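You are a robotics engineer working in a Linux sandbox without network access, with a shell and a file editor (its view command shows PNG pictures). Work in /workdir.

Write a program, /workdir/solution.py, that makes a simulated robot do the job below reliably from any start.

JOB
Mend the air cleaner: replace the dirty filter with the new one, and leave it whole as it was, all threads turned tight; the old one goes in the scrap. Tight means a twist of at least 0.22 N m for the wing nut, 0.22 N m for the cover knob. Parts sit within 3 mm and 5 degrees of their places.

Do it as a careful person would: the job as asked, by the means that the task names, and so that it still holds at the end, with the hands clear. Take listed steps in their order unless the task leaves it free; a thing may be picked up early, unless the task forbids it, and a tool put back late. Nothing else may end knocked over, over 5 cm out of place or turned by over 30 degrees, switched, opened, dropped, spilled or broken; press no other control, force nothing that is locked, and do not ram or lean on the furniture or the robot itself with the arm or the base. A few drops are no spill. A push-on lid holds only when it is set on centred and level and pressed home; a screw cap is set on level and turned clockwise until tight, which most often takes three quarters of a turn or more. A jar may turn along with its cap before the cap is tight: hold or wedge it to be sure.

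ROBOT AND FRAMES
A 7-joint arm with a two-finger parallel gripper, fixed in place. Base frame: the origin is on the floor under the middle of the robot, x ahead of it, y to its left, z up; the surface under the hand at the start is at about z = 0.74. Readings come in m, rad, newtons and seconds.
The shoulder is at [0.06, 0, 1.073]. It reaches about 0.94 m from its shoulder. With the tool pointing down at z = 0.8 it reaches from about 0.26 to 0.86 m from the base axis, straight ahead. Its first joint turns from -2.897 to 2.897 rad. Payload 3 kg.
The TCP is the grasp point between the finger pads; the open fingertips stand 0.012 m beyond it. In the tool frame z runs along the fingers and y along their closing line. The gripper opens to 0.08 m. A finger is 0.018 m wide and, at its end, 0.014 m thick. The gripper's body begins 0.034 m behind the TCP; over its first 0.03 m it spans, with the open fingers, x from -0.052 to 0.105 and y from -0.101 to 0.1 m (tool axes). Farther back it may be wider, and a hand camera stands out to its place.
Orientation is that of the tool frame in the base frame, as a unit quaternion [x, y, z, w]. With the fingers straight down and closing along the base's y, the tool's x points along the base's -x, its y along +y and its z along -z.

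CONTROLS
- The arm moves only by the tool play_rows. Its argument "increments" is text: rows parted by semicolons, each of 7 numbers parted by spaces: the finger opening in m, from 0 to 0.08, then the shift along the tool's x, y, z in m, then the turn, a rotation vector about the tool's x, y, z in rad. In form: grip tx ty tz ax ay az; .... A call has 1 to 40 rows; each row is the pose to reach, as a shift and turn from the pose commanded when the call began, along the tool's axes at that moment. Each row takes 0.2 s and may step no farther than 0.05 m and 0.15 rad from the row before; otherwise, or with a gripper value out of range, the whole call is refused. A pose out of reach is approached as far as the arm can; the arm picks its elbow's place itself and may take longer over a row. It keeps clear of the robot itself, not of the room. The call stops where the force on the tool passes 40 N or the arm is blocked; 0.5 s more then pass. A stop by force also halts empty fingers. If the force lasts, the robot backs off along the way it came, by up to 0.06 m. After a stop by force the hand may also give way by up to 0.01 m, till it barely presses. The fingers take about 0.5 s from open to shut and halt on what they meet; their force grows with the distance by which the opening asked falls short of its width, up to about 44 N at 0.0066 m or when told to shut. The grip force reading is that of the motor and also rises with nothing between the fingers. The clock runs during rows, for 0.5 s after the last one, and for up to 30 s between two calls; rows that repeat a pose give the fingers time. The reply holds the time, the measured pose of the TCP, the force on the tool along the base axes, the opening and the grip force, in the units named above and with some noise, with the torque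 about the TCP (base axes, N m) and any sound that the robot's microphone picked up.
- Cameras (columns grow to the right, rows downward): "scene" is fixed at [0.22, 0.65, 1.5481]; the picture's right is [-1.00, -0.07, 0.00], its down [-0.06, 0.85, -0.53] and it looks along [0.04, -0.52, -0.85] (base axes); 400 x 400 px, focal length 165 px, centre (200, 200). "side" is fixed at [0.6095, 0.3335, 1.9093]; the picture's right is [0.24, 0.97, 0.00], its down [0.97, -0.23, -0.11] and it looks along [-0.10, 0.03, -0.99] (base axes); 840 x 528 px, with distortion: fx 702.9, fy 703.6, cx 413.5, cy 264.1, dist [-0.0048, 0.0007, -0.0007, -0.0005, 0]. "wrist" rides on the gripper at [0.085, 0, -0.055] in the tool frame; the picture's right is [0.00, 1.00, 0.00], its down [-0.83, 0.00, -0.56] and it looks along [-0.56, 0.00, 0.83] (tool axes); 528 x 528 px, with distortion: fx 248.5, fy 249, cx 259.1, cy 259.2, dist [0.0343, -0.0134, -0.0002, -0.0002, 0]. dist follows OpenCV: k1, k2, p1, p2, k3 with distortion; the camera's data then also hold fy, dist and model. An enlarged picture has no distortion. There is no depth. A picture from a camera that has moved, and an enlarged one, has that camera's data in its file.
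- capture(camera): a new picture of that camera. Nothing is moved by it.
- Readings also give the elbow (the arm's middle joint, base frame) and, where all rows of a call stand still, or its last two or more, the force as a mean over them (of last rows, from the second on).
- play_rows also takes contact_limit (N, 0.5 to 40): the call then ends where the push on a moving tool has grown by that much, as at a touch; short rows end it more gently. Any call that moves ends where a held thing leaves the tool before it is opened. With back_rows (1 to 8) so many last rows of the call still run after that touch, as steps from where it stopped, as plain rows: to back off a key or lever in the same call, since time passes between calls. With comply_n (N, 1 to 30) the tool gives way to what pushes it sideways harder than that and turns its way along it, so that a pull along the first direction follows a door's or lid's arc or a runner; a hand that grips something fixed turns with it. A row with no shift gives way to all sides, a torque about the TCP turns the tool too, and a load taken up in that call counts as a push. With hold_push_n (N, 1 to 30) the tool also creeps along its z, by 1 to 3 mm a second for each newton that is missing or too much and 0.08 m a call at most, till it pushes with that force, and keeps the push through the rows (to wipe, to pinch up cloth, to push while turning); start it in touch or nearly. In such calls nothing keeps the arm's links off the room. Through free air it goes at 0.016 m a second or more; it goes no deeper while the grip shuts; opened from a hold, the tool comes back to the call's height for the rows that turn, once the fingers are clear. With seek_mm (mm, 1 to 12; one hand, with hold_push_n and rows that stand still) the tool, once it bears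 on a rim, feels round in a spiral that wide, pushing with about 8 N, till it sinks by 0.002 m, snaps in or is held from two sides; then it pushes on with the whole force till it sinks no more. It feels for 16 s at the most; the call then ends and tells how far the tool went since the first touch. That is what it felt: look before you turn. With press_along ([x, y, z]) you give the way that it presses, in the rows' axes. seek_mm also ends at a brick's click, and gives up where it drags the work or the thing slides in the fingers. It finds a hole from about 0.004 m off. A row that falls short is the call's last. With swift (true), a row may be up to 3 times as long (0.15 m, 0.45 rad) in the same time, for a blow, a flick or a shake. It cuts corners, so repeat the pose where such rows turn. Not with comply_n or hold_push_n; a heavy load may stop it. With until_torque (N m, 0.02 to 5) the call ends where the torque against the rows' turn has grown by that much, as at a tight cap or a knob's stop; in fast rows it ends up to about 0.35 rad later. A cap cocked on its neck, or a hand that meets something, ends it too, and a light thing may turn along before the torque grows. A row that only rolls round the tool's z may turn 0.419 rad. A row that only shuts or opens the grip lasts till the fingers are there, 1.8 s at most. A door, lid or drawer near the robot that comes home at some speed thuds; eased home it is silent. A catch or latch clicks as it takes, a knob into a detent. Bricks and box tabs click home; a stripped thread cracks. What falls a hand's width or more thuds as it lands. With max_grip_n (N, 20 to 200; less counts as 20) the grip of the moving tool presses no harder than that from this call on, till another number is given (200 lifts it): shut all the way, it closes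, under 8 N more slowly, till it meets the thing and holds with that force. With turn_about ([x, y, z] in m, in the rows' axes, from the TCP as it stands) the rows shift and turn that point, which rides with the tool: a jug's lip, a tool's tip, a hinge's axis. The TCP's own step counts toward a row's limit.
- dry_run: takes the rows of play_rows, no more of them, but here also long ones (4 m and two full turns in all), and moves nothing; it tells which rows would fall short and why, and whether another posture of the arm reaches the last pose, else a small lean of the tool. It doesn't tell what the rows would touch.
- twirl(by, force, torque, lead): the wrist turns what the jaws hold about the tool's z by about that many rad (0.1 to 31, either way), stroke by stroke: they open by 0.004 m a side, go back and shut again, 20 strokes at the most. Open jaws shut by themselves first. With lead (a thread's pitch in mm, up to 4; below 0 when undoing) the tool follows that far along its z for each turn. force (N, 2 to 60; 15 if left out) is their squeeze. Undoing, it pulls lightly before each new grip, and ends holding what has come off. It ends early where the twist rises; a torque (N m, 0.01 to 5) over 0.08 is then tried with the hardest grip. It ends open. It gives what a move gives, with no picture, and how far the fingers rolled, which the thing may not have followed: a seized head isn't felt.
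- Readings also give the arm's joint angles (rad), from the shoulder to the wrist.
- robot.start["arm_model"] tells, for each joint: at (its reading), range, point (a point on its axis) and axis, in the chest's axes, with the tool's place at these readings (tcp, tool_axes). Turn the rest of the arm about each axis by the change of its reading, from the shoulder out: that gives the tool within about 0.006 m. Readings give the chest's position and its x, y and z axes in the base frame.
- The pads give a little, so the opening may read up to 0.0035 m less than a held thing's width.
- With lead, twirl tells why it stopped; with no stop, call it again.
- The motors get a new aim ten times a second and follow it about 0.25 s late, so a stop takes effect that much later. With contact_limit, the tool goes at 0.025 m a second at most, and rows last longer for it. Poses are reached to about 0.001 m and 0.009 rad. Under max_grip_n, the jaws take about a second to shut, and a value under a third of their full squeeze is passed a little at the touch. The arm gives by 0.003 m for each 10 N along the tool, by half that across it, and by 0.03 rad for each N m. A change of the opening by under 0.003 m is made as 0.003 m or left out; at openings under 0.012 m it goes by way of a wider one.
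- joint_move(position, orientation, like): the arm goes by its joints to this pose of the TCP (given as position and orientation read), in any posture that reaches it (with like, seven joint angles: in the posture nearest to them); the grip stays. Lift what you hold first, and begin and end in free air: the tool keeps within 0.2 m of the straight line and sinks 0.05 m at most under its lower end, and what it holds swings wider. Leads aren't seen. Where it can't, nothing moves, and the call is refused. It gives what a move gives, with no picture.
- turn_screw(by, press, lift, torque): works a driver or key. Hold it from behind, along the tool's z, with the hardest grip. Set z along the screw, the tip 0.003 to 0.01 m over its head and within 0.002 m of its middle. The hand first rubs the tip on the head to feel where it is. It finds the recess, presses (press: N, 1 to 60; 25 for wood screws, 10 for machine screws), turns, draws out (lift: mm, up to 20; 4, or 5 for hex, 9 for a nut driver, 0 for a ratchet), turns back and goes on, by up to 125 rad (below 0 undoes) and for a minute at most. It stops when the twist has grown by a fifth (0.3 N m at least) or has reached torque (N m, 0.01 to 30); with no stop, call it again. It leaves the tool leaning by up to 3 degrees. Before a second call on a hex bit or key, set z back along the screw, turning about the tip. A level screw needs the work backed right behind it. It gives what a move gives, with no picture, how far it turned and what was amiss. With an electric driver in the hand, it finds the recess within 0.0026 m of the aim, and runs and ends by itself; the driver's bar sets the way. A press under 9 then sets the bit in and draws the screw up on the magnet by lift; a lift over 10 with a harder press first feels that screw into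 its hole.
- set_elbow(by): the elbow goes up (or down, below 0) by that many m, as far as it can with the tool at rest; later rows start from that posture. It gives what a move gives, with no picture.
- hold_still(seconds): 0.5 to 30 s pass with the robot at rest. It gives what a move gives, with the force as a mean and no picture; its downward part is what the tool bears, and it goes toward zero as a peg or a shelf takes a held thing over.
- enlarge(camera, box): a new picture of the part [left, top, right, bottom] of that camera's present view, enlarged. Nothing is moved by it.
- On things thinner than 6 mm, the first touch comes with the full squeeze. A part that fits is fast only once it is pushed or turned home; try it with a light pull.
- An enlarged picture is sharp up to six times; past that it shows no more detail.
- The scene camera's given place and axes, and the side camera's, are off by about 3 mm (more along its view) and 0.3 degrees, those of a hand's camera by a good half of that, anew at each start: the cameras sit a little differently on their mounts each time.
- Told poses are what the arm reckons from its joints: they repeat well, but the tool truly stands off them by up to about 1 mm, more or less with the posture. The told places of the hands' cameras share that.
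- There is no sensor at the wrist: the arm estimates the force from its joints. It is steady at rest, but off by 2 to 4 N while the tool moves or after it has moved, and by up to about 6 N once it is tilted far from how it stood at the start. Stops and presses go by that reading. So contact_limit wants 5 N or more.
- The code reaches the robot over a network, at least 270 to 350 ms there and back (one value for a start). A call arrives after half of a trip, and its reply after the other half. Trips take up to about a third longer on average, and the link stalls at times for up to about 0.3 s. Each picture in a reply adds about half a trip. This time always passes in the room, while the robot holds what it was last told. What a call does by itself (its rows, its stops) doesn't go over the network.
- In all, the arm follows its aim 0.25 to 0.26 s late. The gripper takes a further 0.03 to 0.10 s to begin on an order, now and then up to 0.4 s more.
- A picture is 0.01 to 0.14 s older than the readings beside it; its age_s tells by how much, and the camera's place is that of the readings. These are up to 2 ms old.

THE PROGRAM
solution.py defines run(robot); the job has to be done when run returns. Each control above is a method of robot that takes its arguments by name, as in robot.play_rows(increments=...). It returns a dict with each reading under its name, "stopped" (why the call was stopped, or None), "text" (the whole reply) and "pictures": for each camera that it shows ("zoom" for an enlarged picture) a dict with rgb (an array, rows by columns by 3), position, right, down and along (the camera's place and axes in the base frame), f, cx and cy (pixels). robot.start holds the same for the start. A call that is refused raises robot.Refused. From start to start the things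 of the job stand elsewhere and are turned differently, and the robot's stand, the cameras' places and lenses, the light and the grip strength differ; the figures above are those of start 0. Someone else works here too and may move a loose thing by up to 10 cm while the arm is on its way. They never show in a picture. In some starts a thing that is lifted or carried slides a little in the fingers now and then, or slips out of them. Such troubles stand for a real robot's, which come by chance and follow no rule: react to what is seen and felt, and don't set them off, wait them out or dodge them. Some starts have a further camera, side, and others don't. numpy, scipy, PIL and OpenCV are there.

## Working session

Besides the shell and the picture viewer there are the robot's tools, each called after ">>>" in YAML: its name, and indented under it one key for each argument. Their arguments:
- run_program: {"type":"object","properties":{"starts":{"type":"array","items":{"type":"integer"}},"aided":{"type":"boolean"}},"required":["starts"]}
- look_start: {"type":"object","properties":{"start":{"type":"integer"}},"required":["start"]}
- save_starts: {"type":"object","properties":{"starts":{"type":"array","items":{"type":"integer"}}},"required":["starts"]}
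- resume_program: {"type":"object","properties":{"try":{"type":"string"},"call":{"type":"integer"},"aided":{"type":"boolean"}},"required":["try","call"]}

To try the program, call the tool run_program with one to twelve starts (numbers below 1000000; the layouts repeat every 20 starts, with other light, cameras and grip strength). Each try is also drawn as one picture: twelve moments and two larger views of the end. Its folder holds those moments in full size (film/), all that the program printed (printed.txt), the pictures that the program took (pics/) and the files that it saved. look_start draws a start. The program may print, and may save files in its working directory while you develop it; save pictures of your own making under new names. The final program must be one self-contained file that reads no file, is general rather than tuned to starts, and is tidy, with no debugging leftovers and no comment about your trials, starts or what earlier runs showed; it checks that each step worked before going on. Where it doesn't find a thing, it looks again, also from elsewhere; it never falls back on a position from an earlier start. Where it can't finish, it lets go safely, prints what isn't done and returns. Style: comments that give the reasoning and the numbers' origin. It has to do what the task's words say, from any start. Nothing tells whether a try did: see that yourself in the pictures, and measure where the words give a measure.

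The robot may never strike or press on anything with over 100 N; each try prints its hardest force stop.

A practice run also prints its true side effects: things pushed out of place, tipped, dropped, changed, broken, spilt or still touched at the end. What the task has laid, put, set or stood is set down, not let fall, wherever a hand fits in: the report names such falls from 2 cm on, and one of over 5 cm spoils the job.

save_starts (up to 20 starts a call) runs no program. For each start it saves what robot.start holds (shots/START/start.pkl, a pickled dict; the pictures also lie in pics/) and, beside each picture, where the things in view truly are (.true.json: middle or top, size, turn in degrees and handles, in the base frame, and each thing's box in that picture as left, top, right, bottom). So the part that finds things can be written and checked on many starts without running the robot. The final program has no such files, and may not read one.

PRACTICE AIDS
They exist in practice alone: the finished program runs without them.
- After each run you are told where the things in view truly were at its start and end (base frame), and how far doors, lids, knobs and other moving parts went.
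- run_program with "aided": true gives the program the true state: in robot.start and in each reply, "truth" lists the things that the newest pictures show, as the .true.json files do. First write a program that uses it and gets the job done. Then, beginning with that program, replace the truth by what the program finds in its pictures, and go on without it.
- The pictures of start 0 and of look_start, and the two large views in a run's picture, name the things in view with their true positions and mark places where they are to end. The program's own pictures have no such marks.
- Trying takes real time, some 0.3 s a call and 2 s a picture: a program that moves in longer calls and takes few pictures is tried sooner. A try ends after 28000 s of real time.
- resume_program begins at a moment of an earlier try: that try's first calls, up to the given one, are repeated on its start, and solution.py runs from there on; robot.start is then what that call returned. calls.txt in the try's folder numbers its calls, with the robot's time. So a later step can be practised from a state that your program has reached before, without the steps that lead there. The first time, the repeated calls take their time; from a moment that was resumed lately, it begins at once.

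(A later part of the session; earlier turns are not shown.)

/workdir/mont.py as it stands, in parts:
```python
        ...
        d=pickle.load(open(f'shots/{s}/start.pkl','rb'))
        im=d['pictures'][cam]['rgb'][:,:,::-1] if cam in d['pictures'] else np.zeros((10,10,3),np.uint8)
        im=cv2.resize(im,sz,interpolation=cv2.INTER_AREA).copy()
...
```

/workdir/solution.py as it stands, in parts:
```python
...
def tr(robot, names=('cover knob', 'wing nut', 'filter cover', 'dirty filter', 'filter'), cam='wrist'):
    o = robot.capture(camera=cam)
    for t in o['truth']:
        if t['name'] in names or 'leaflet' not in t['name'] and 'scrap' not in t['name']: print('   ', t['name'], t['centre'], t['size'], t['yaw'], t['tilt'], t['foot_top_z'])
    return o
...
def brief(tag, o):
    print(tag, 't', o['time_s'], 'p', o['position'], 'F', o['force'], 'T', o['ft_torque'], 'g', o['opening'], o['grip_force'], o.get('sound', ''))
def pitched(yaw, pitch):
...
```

```bash
mkdir -p /workdir/src && cd /workdir/src && cat > a_head.py <<'EOF'
from dataclasses import dataclass

import cv2
import numpy as np
from scipy.ndimage import map_coordinates
from scipy.spatial.transform import Rotation as Rot

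deg = np.radians
BENCH = 0.74
STUD_TOP = 0.860
SAFE_Z = 0.93
TIPPED = deg(35)


@dataclass(eq=False)
class Part:
    name: str
    seat: float
    height: float
    radius: float
    hold: float
    width: float
    gape: float
    pitch: float = 0.0
    depth: float = 0.0
    sink: float = 0.0


KNOB = Part('cover knob', 0.850, 0.025, 0.018, 0.021, 0.0347, 0.054, sink=0.0056)
COVER = Part('filter cover', 0.784, 0.066, 0.043, 0.059, 0.0525, 0.074)
NUT = Part('wing nut', 0.816, 0.018, 0.020, 0.017, 0.0387, 0.056, sink=0.0072)
OLD = Part('dirty filter', 0.784, 0.032, 0.028, 0.026, 0.055, 0.074, TIPPED, 0.005)
NEW = Part('filter', 0.784, 0.032, 0.028, 0.026, 0.055, 0.074, TIPPED, 0.005)


class GiveUp(Exception):
    pass


class Slipped(Exception):
    pass


def wrap(angle, period=2 * np.pi):
    return (angle + period / 2) % period - period / 2


def azimuth(point):
    return np.arctan2(point[1], point[0])

EOF
cat > b_arm.py <<'EOF'

FINGERS_DOWN = Rot.from_quat([0, 1, 0, 0])


def attitude(pose):
    return Rot.from_euler('ZYX', [pose[3], pose[4], -pose[5]]) * FINGERS_DOWN


def hand_pose(point, yaw, pitch=0.0, lean=0.0, depth=0.0):
    pose = np.r_[point, yaw, pitch, lean]
    pose[:3] -= attitude(pose).apply([0, 0, depth])
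    return pose


def raised(pose, by):
    return pose + [0, 0, by, 0, 0, 0]


class Arm:
    def __init__(self, robot):
        self.robot = robot
        self.reading = robot.start
        self.pose = np.r_[0, 0, 0, azimuth(robot.start['position']) + deg(45), 0, 0]
        self.pose = self.measured()
        self.grip = robot.start['opening']
        self.held = None

    def measured(self):
        yaw, pitch, lean = (Rot.from_quat(self.reading['orientation']) * FINGERS_DOWN.inv()).as_euler('ZYX')
        return np.r_[self.reading['position'], self.pose[3] + wrap(yaw - self.pose[3]), pitch, -lean]

    def split(self, poses, step):
        rows, last = [], self.pose
        for pose in poses:
            change = pose - last
            count = int(np.ceil(max(np.linalg.norm(change[:3]) / step, np.linalg.norm(change[3:]) / 0.14, 1)))
            rows += [last + change * k / count for k in range(1, count + 1)]
            last = pose
        return rows

    def text(self, rows):
        back = attitude(self.pose).inv()
        return ';'.join(' '.join('%.5f' % v for v in np.r_[self.grip, back.apply(row[:3] - self.pose[:3]),
                                                          (back * attitude(row)).as_rotvec()]) for row in rows)

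    def play(self, increments, goal, **options):
        self.reading = self.robot.play_rows(increments=increments, **options)
        stopped = self.reading['stopped']
        log('play', np.round(goal[:3], 4), np.round(np.degrees(goal[3:]), 1), options, self.reading)
        start, self.pose = self.pose, goal
        if stopped and "row's line" in stopped:
            way = goal - start
            self.pose = start + way * np.dot(self.measured()[:3] - start[:3], way[:3]) / np.dot(way[:3], way[:3])
        elif stopped:
            self.pose = self.measured()
        if self.held and abs(self.reading['opening'] - self.held.width) > 0.004:
            raise Slipped()
        return stopped

    def move(self, *poses, grip=None, step=0.04, **options):
        if grip is not None:
            self.grip = grip
        rows = self.split(poses or [self.pose], step)
        for first in range(0, len(rows), 40):
            chunk = rows[first:first + 40]
            stopped = self.play(self.text(chunk), chunk[-1], **options)
            if stopped:
                return stopped
        return None

    def go(self, *poses, **options):
        stopped = self.move(*poses, **options)
        if stopped:
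            raise GiveUp('a move was stopped: ' + stopped)
        self.pose = self.pose + 0.4 * (self.measured() - self.pose)

    def feel(self, pose):
        return bool(self.move(pose, step=0.004, contact_limit=5))

    def roll(self, by, grip, **options):
        self.grip = grip
        count = int(np.ceil(abs(by) / 0.35))
        rows = ['%.5f 0 0 0 0 0 %.5f' % (grip, -by * k / count) for k in range(count + 1)]
        return self.play(';'.join(rows), self.pose + [0, 0, 0, by, 0, 0], **options)

    def route(self, pose, height):
        up, over = self.pose.copy(), pose.copy()
        up[2], over[2] = max(up[2], height), max(over[2], height)
        return up, over, pose

    def travel(self, pose, height=SAFE_Z, **options):
        self.go(*self.route(pose, height), **options)

    def can_reach(self, pose):
        rows = self.split(self.route(pose, SAFE_Z), 0.1)
        rows = rows[::-1][::int(np.ceil(len(rows) / 40))][::-1]
        reply = self.robot.dry_run(increments=self.text(rows))
        print('dry', np.round(pose[:3], 3), np.round(np.degrees(pose[3:])), {k: v for k, v in reply.items() if k != 'pictures'})
        return 'short' not in reply['text'] or True

    def shut_on(self, part, force=30):
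        self.move(grip=0.0, max_grip_n=force)
        if abs(self.reading['opening'] - part.width) < 0.002:
            self.held = part
        return self.held is not None

    def release(self, opening):
        self.held = None
        self.move(grip=opening)


def hand_points(gape):
    boxes = [((-0.009, 0.009), (side * gape / 2, side * (gape / 2 + 0.018)), (-0.034, 0.012)) for side in (-1, 1)]
    boxes += [((-0.052, 0.052), (-0.101, 0.101), (-0.10, -0.034)),
              ((0.052, 0.105), (-0.035, 0.035), (-0.08, -0.034)),
              ((-0.05, 0.05), (-0.05, 0.05), (-0.25, -0.10))]
    grids = [np.meshgrid(*[np.linspace(a, b, 2 + int(abs(b - a) / 0.015)) for a, b in box]) for box in boxes]
    return np.vstack([np.stack(grid, -1).reshape(-1, 3) for grid in grids])


def clearance(points, obstacles):
    least = np.inf
    for centre, yaw, half, radius, top in obstacles:
        local = Rot.from_euler('z', -yaw).apply(points - np.r_[centre[:2], 0])
        aside = np.linalg.norm(np.maximum(np.abs(local[:, :2]) - half, 0), axis=1) - radius
        least = min(least, np.maximum(aside, local[:, 2] - top).min())
    return least

EOF
cat > dbg.py <<'EOF'
import pickle
def log(tag, *a):
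    if tag == 'play':
        p, ang, opt, o = a
        print('  %7.1f' % o['time_s'], p, ang, opt or '', '->', o['position'], 'F', o['force'], 'Tz', o['ft_torque'][2], 'g', o['opening'], o['grip_force'], (o['stopped'] or '')[:110], o.get('sound', '') or '')
    else:
        print(tag, *a)
EOF
cat > c_truth.py <<'EOF'

class Eyes:
    n = 0
    def __init__(self, arm):
        self.arm, self.robot = arm, arm.robot
    def shot(self, tag, point=None, size=0.05):
        if point is None:
            o = self.robot.capture(camera='wrist'); pic = o['pictures']['wrist']
        else:
            q = attitude(self.arm.pose).inv().apply(point - self.arm.pose[:3]) - [0.085, 0, -0.055]
            z = q @ [-0.56, 0, 0.83]; u = 259 + 248.5 * q[1] / z; v = 259 + 248.5 * (q @ [-0.83, 0, -0.56]) / z
            h = np.clip(248.5 * size / z, 44, 260); u, v = np.clip([u, v], h, 527 - h)
            o = self.robot.enlarge(camera='wrist', box=[int(u - h), int(v - h), int(u - h) + int(2 * h), int(v - h) + int(2 * h)]); pic = o['pictures']['zoom']
        Eyes.n += 1
        pickle.dump(dict(tag=tag, pic=pic, truth=o['truth'], hand=self.arm.measured(), opening=self.arm.reading['opening']), open('d%03d_%s.pkl' % (Eyes.n, tag.replace(' ', '-')), 'wb'))
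        return {t['name']: t for t in o['truth']}
    def truth(self, name, T):
        if name not in T:
            for cam in ('scene', 'side'):
                try: T = {t['name']: t for t in self.robot.capture(camera=cam)['truth']}
                except self.robot.Refused: continue
                if name in T: break
        t = T.get(name); print('TRUTH', t)
        if t is None: return None
        return np.r_[t.get('centre', t.get('top'))[:2], t.get('foot_top_z', [0])[0], deg(t['yaw'] + 90), deg(t.get('tilt', 0))]
    def look(self, part, tag, foot):
        return self.truth(part.name, self.shot(tag + ' ' + part.name, foot[:3] + [0, 0, part.height / 2], 1.3 * part.radius + 0.016))

EOF
cat > d_job.py <<'EOF'

class Job:
    def __init__(self, robot):
        self.arm = Arm(robot)
        self.eyes = Eyes(self.arm)
        self.fitted = [OLD, NUT, COVER, KNOB]
        self.lying = {}

    def point(self, ahead, left, z):
        return Rot.from_euler('z', self.heading).apply([ahead, left, 0]) + np.r_[self.stud, z]

    def on_stud(self, z):
        return np.r_[self.stud, z]

    def obstacles(self, but=None):
        round_ = np.zeros(2)
        things = [(self.stud, 0, round_, 0.047, 0.791), (self.stud, 0, round_, 0.004, STUD_TOP),
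                  (self.point(0.175, 0, 0), 0, round_, 0.10, 0.885),
                  (self.point(0.155, -0.03, 0), self.heading, np.array([0.10, 0.11]), 0.0, 0.80),
                  (self.point(0.175, -0.12, 0), self.heading, np.array([0.06, 0.06]), 0.0, 0.87),
                  (self.point(0.30, 0.36, 0), self.heading, np.array([0.19, 0.25]), 0.0, 1.0),
                  (self.tray, self.tray[3], np.array([0.06, 0.075]), 0.0, 0.771)]
        things += [(self.stud, 0, round_, part.radius, part.seat + part.height) for part in self.fitted]
        return things + [(at, 0, round_, part.radius, at[2] + part.height) for part, at in self.lying.items() if part is not but]

    def grip_pose(self, part, foot, yaw, pitch):
        return hand_pose(foot[:3] + [0, 0, part.hold], yaw, pitch, depth=part.depth)

    def find_cleaner(self):
        at = self.eyes.truth(KNOB.name, self.eyes.shot('start'))
        self.stud, self.heading = at[:2], at[3]
        self.tray = np.r_[self.point(0, -0.225, 0.744), self.heading]
        self.survey()
        for yaw in (0, 180):
            self.arm.travel(hand_pose(self.on_stud(0.92), self.heading + deg(yaw)))
            at = self.eyes.look(KNOB, 'seated', self.on_stud(KNOB.seat))
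        self.stud = at[:2]

    def survey(self):
        self.arm.travel(hand_pose(self.point(-0.23, 0, 1.02), self.heading), grip=0.08)
        T = self.eyes.shot('survey')
        for part in [NEW, KNOB, COVER, NUT]:
            if part not in self.fitted:
                self.lying[part] = self.eyes.truth(part.name, T)

    def free_spot(self, part):
        spots = [self.point(u, v, BENCH) for u in np.arange(-0.22, -0.05, 0.02) for v in np.arange(-0.3, 0.31, 0.02)]
        things = self.obstacles(part)
        def cost(spot):
            room = clearance(spot[None], things)
            return np.linalg.norm(spot[:2] - self.stud) + 4 * max(0, 0.14 - room) + 4 * max(0, 0.42 - np.hypot(*spot[:2]))
        return min(spots, key=cost)

    def plan_grip(self, part, foot, pitches, yaws):
        points, things = hand_points(part.gape), self.obstacles(part)
        plans = []
        for pitch in pitches:
            for yaw in yaws:
                turn = yaw - azimuth(foot)
                if deg(-100) <= turn <= deg(150 if pitch else 185):
                    pose = self.grip_pose(part, foot, yaw, pitch)
                    room = clearance(attitude(pose).apply(points) + pose[:3], things)
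                    cost = 1000 * max(0, 0.01 - room) + 10 * max(0, 0.03 - room) + 3 * (pitch != part.pitch) + 0.1 * abs(yaw - self.work_yaw(part))
                    plans.append((cost, room, pose))
        for cost, room, pose in sorted(plans, key=lambda plan: plan[0])[:8]:
            if self.arm.can_reach(pose):
                log('grip', part.name, 'room %.3f' % room)
                return pose
        raise GiveUp('no grip reaches the ' + part.name)

    def work_yaw(self, part):
        return self.heading + deg({KNOB: 0, COVER: 0, NUT: 0}.get(part, 150))

    def yaws(self, part, at):
        return at[3] + np.pi * np.arange(-2, 3) if part is NUT else self.heading + deg(np.arange(-120, 200, 15))

    def pick(self, part):
        arm = self.arm
        for _ in range(4):
            at = self.lying[part]
            pose = self.plan_grip(part, at, {part.pitch, 0.0, TIPPED}, self.yaws(part, at))
            arm.travel(raised(pose, 0.045), grip=part.gape)
            seen = self.eyes.look(part, 'bench', at)
            if seen is None or np.linalg.norm(seen[:2] - at[:2]) > 0.02:
                log('MOVED', part.name)
                self.survey()
                continue
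            if seen[4] > 0.1:
                raise GiveUp('toppled ' + part.name)
            pose[:2] += seen[:2] - at[:2]
            self.lying[part] = seen
            arm.go(raised(pose, 0.022))
            if not arm.feel(pose) and arm.shut_on(part):
                del self.lying[part]
                self.carried = attitude(pose).inv().apply(seen[:3] - pose[:3])
                if pose[4] == part.pitch:
                    return
                self.park(part)
            else:
                arm.release(part.gape)
                self.survey()
        raise GiveUp('the %s could not be picked up' % part.name)

    def set_down(self, part, spot, yaw):
        arm = self.arm
        pose = np.r_[0, 0, 0, yaw, arm.pose[4], 0]
        pose[:3] = spot[:3] - attitude(pose).apply(self.carried)
        arm.travel(raised(pose, 0.05), height=0.87 + part.hold)
        self.eyes.look(part, 'held', arm.pose[:3] + attitude(arm.pose).apply(self.carried))
        arm.go(raised(pose, 0.012))
        touched = arm.feel(raised(pose, -0.008))
        log('set down', part.name, touched, 'at %.4f' % (arm.pose[2] - pose[2]))
        arm.release(part.gape)
        arm.go(raised(pose, 0.045))
        self.lying[part] = self.eyes.look(part, 'bench', spot)

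    def park(self, part):
        spot = self.free_spot(part)
        pose = self.plan_grip(part, spot, [self.arm.pose[4]], self.heading + deg(np.arange(-120, 200, 15)))
        self.set_down(part, spot, pose[3])

    def lift_off(self, part):
        arm = self.arm
        self.fitted.remove(part)
        self.carried = attitude(arm.pose).inv().apply(self.on_stud(part.seat + part.sink) - arm.pose[:3])
        self.eyes.look(part, 'held', self.on_stud(part.seat + part.sink))
        arm.go(raised(arm.pose, STUD_TOP + 0.01 - part.seat - part.sink), step=0.01)

    def take_plain(self, part):
        arm = self.arm
        pose = self.grip_pose(part, self.on_stud(part.seat), self.work_yaw(part), part.pitch)
        arm.travel(raised(pose, 0.045), grip=part.gape)
        self.eyes.look(part, 'seated', self.on_stud(part.seat))
        arm.go(raised(pose, 0.022))
        if arm.feel(pose) or not arm.shut_on(part):
            raise GiveUp('the %s could not be gripped' % part.name)
        self.lift_off(part)

    def is_fast(self):
        start = self.arm.pose
        fast = self.arm.feel(raised(start, 0.005))
        if fast:
            self.arm.move(start)
        return fast

    def knob_pose(self, rise, turn):
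        return self.grip_pose(KNOB, self.on_stud(KNOB.seat + rise), azimuth(self.stud) + deg(turn), 0.0)

    def take_knob(self):
        arm = self.arm
        arm.travel(self.knob_pose(0.022, -80), grip=KNOB.gape)
        if arm.feel(self.knob_pose(0, -80)):
            raise GiveUp('blocked over the knob')
        for stroke in range(20):
            if not arm.shut_on(KNOB, 200 if stroke == 0 else 30):
                raise GiveUp('the knob could not be gripped')
            arm.roll(deg(240), 0.0)
            if not self.is_fast():
                return self.lift_off(KNOB)
            arm.held = None
            arm.roll(deg(-240), 0.046)
            arm.go(self.knob_pose(min((stroke + 1) * 0.00067, KNOB.sink), -80))
        raise GiveUp('the knob does not come off')

    def nut_pose(self, rise, turn):
        lean = deg(8) * np.clip(1.41 * np.sin(deg(turn)), -1, 1)
        return hand_pose(self.on_stud(0.830 + rise), self.heading + deg(turn), lean=lean, depth=0.006)

    def nut_swing(self, rise, turn, **options):
        now = np.degrees(self.arm.pose[3] - self.heading)
        turns = np.linspace(now, turn, 2 + int(abs(turn - now) / 7))[1:]
        return self.arm.move(*[self.nut_pose(rise, t) for t in turns], **options)

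    def nut_stroke(self, rise, way, **options):
        end = 150 if way > 0 else -50
        start = self.wings - way * 62
        start += 180 * np.round((end - way * 180 - start) / 180 + way * 0.35)
        stopped = self.nut_swing(rise, start, grip=NUT.gape) or self.arm.move(grip=0.028)
        if stopped:
            raise GiveUp('blocked at the wing nut')
        stopped = self.nut_swing(rise - 0 * way, end, **options)
        pushed = np.degrees(self.arm.pose[3] - self.heading) + way * 41
        self.wings = pushed if way * (pushed - start) > 62 else self.wings
        self.arm.move(grip=NUT.gape)
        return stopped

    def take_nut(self):
        arm = self.arm
        arm.travel(self.nut_pose(0.05, 0), grip=NUT.gape)
        seen = self.eyes.look(NUT, 'seated', self.on_stud(NUT.seat))
        self.wings = np.degrees(wrap(seen[3] - self.heading, np.pi))
        arm.go(self.nut_pose(0.025, 0))
        if arm.feel(self.nut_pose(0, 0)):
            raise GiveUp('blocked over the wing nut')
        for stroke in range(1, 25):
            rise = min(stroke * 0.000625, NUT.sink)
            if self.nut_stroke(rise, 1):
                raise GiveUp('the wing nut is stuck')
            if stroke >= 13:
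                turn = wrap(self.wings, 180)
                self.nut_swing(rise, turn)
                arm.go(self.grip_pose(NUT, self.on_stud(NUT.seat + rise), self.heading + deg(turn), 0.0))
                if arm.shut_on(NUT, 25) and not self.is_fast():
                    return self.lift_off(NUT)
                arm.release(NUT.gape)
        raise GiveUp('the wing nut does not come off')

    def thread_on(self, part, yaw):
        arm = self.arm
        def pose_for(z):
            pose = np.r_[0, 0, 0, yaw, part.pitch, 0]
            pose[:3] = self.on_stud(z) - attitude(pose).apply(self.carried)
            return pose
        for _ in range(4):
            arm.travel(pose_for(STUD_TOP + 0.008), height=0.868 + part.hold)
            hand = arm.measured()
            seen = self.eyes.look(part, 'held', hand[:3] + attitude(hand).apply(self.carried))
            now = attitude(hand).inv().apply(seen[:3] - hand[:3])
            log('in hand', part.name, np.round((now - self.carried) * 1000, 1), 'tilt', np.degrees(seen[4]))
            self.carried = now
            arm.go(pose_for(STUD_TOP + 0.004))
            home = pose_for(part.seat + part.sink)
            for _ in range(3):
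                arm.feel(raised(home, -0.004))
                log('down', part.name, 'over home by %.4f' % (arm.pose[2] - home[2]))
                if arm.pose[2] < home[2] + 0.002:
                    return
                arm.move(arm.pose, arm.pose, arm.pose, hold_push_n=8, seek_mm=4,
                         press_along=list(attitude(arm.pose).inv().apply([0, 0, -1])))
                print(arm.reading['text'].replace('\n', ' | ')[-400:])
                arm.pose = arm.measured()
                home[:2] = arm.pose[:2]
        raise GiveUp('the %s does not go on' % part.name)

    def fit_plain(self, part):
        self.pick(part)
        self.thread_on(part, self.work_yaw(part))
        self.arm.release(part.gape)
        self.fitted.append(part)
        self.arm.go(raised(self.arm.pose, 0.045))
        self.eyes.look(part, 'seated', self.on_stud(part.seat))

    def is_tight(self, nudge, opening):
        arm = self.arm
        grip = arm.grip
        arm.move(grip=opening)
        bias = arm.reading['ft_torque'][2]
        arm.move(grip=grip)
        twists = [0]
        for _ in range(8):
            nudge()
            twists.append(arm.reading['ft_torque'][2] - bias)
            log('twist', np.round(twists, 2))
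            if min(twists[-2:]) > 0.45:
                return True
        return False

    def fit_nut(self):
        arm = self.arm
        self.pick(NUT)
        self.thread_on(NUT, self.heading + deg(45))
        for _ in range(3):
            arm.move(raised(arm.pose, -0.001))
            arm.roll(deg(-80), 0.0)
            if self.is_fast():
                break
            arm.roll(deg(80), 0.0)
            arm.feel(raised(arm.pose, -0.01))
        else:
            raise GiveUp('the thread of the wing nut does not catch')
        self.wings = np.degrees(arm.pose[3] - self.heading)
        arm.release(NUT.gape)
        self.fitted.append(NUT)
        for stroke in range(1, 20):
            rise = max(NUT.sink - stroke * 0.000625, 0)
            if self.nut_stroke(rise, -1, until_torque=0.5):
                arm.move(grip=0.028)
                tight = self.is_tight(lambda: self.nut_swing(rise, np.degrees(arm.pose[3] - self.heading) - 7), NUT.gape)
                self.wings = np.degrees(arm.pose[3] - self.heading) - 41
                if tight:
                    arm.move(grip=NUT.gape)
                    arm.go(raised(arm.pose, 0.05))
                    self.eyes.look(NUT, 'seated', self.on_stud(NUT.seat))
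                    return
        raise GiveUp('the wing nut does not get tight')

    def fit_knob(self):
        arm = self.arm
        self.pick(KNOB)
        self.thread_on(KNOB, azimuth(self.stud) + deg(160))
        for _ in range(3):
            arm.move(raised(arm.pose, -0.001))
            arm.roll(deg(-240), 0.0)
            if self.is_fast():
                break
            arm.roll(deg(240), 0.0)
            arm.feel(raised(arm.pose, -0.01))
        else:
            raise GiveUp('the thread of the knob does not catch')
        arm.held = None
        self.fitted.append(KNOB)
        for stroke in range(1, 16):
            arm.roll(self.knob_pose(0, 160)[3] - arm.pose[3], 0.046)
            arm.go(self.knob_pose(max(KNOB.sink - (stroke + 0.5) * 0.00067, 0), 160))
            if arm.roll(deg(-200), 0.0, until_torque=0.5, max_grip_n=200) and self.is_tight(lambda: arm.roll(deg(-7), 0.0), 0.046):
                arm.move(grip=KNOB.gape)
                arm.go(raised(arm.pose, 0.045))
                self.eyes.look(KNOB, 'seated', self.on_stud(KNOB.seat))
                return
        raise GiveUp('the knob does not get tight')

    def scrap_old(self):
        self.set_down(OLD, self.tray[:3], self.heading + deg(135))

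    def step(self, *actions):
        for attempt in range(3):
            try:
                for action in actions:
                    action()
                return
            except Slipped:
                part, self.arm.held = self.arm.held, None
                print('SLIPPED', part.name, self.arm.reading['text'].replace('\n', ' | '))
                self.arm.robot.hold_still(seconds=2)
                self.eyes.truth(part.name, self.eyes.shot('slipped'))
                self.arm.go(raised(self.arm.pose, 0.05))
                self.survey()
                if len(actions) > 1:
                    return

    def run(self):
        self.find_cleaner()
        self.step(self.take_knob, lambda: self.park(KNOB))
        self.step(lambda: self.take_plain(COVER), lambda: self.park(COVER))
        self.step(self.take_nut, lambda: self.park(NUT))
        self.step(lambda: self.take_plain(OLD), self.scrap_old)
        self.step(lambda: self.fit_plain(NEW))
        self.step(self.fit_nut)
        self.step(lambda: self.fit_plain(COVER))
        self.step(self.fit_knob)
        self.arm.go(raised(self.arm.pose, 0.1))


def run(robot):
    try:
        Job(robot).run()
        print('DONE')
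    except GiveUp as reason:
        print('NOT DONE', reason)
EOF
cd .. && cat src/a_head.py src/dbg.py src/b_arm.py src/c_truth.py src/d_job.py > solution.py && python3 -c "import solution"
```

```text
(no output)
```

>>> run_program:
  starts: [1]
  aided: true

```text
start 1: the program ran to its end; ended at 836 s after 328 calls; force stops 0; side effects: none; picture: runs/020_start1/film.png
truly, at the start (base frame, m): filter middle [0.301, 0.604, 0.756], turned -130.0 degrees; filter cover middle [0.513, 0.583, 0.817], turned -45.0 degrees; cover knob middle [0.513, 0.583, 0.862], turned -45.0 degrees; scrap top [0.672, 0.424, 0.744], turned -45.0 degrees
truly, at the end (base frame, m): filter middle [0.513, 0.583, 0.8], turned -130.0 degrees; filter cover middle [0.513, 0.584, 0.817], turned -45.0 degrees; cover knob middle [0.513, 0.583, 0.862], turned 135.0 degrees; dirty filter middle [0.672, 0.424, 0.76], turned -60.0 degrees; scrap top [0.672, 0.424, 0.744], turned -45.0 degrees; scrap tray middle [0.672, 0.424, 0.755], turned -45.0 degrees
{'until_torque': 0.5, 'max_grip_n': 200} -> [0.513, 0.5834, 0.8709] F [0.8, 0.7, 0.5] Tz 0.14 g 0.0344 35.2  
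    805.7 [0.513  0.5831 0.8715] [208.7   0.   -0. ]  -> [0.5135, 0.5833, 0.8719] F [0.2, -0.2, 1.5] Tz 0.18 g 0.0465 0.0  
    806.8 [0.513 0.583 0.871] [208.7   0.    0. ]  -> [0.5135, 0.5833, 0.8709] F [0.6, -0.2, 1.9] Tz 0.24 g 0.0465 0.0  
    810.0 [0.5132 0.5831 0.871 ] [ 8.7 -0.   0.1] {'until_torque': 0.5, 'max_grip_n': 200} -> [0.5125, 0.5834, 0.8704] F [-1.9, 1.7, -1.3] Tz 0.13 g 0.0344 35.2  
    813.3 [0.5132 0.5831 0.871 ] [ 2.087e+02 -0.000e+00  1.000e-01]  -> [0.5124, 0.5835, 0.8711] F [-0.3, 0.3, 0.0] Tz 0.25 g 0.0465 0.1  
    814.3 [0.513 0.583 0.871] [208.7   0.    0. ]  -> [0.5125, 0.5836, 0.8711] F [-0.2, 0.2, 0.2] Tz 0.26 g 0.0465 0.1  
    817.8 [0.5128 0.5832 0.871 ] [ 8.7 -0.1 -0. ] {'until_torque': 0.5, 'max_grip_n': 200} -> [0.5126, 0.5835, 0.8706] F [-1.2, 1.5, 0.5] Tz 0.21 g 0.0344 34.9  
    821.0 [0.5128 0.5832 0.871 ] [ 2.087e+02 -1.000e-01 -0.000e+00]  -> [0.5123, 0.5833, 0.871] F [-0.9, 0.9, -0.5] Tz 0.22 g 0.0465 0.0  
    822.1 [0.513 0.583 0.871] [208.7   0.    0. ]  -> [0.5124, 0.583, 0.8709] F [-0.3, 0.8, -0.6] Tz 0.3 g 0.0465 0.1  
    825.2 [0.5128 0.583  0.871 ] [ 8.6 -0.2  0. ] {'until_torque': 0.5, 'max_grip_n': 200} -> [0.5129, 0.5833, 0.8704] F [-1.5, 1.1, 0.1] Tz -0.35 g 0.0344 34.6 stopped in row 11: the torque grew by the amount asked; the commanded pose is now the measured one 
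    826.8 [0.5129 0.5833 0.8704] [40.6 -0.1  0.4]  -> [0.5131, 0.5832, 0.8706] F [0.6, 0.4, 0.1] Tz 0.13 g 0.0465 0.1  
    828.5 [0.5129 0.5833 0.8704] [40.6 -0.1  0.4]  -> [0.5129, 0.5833, 0.8704] F [-0.3, 0.9, 0.1] Tz 0.14 g 0.0344 34.2  
    829.7 [0.5129 0.5833 0.8704] [33.6 -0.1  0.4]  -> [0.5129, 0.5833, 0.8703] F [0.9, 1.2, 0.1] Tz 1.01 g 0.0347 35.2  
twist [0.   0.88]
    831.0 [0.5129 0.5833 0.8704] [26.6 -0.1  0.4]  -> [0.5129, 0.5832, 0.8702] F [0.6, 0.5, 0.5] Tz 0.93 g 0.0344 34.9  
twist [0.   0.88 0.8 ]
    832.2 [0.5129 0.5833 0.8704] [26.6 -0.1  0.4]  -> [0.5129, 0.5832, 0.8702] F [0.2, 0.8, 0.4] Tz 0.31 g 0.0536 0.1  
    833.5 [0.5129 0.5833 0.9154] [26.6 -0.1  0.4]  -> [0.5134, 0.5829, 0.9154] F [0.6, 0.3, -0.2] Tz 0.14 g 0.0536 0.1  
TRUTH {'name': 'cover knob', 'centre': [0.513, 0.583, 0.862], 'size': [0.036, 0.036, 0.025], 'yaw': 135.0, 'tilt': 0, 'foot_top_z': [0.85, 0.875]}
    835.4 [0.5131 0.5831 1.0154] [27.  -0.1  0.3]  -> [0.5134, 0.5828, 1.0154] F [-0.6, 0.9, -1.2] Tz 0.07 g 0.0536 0.1  
DONE
```

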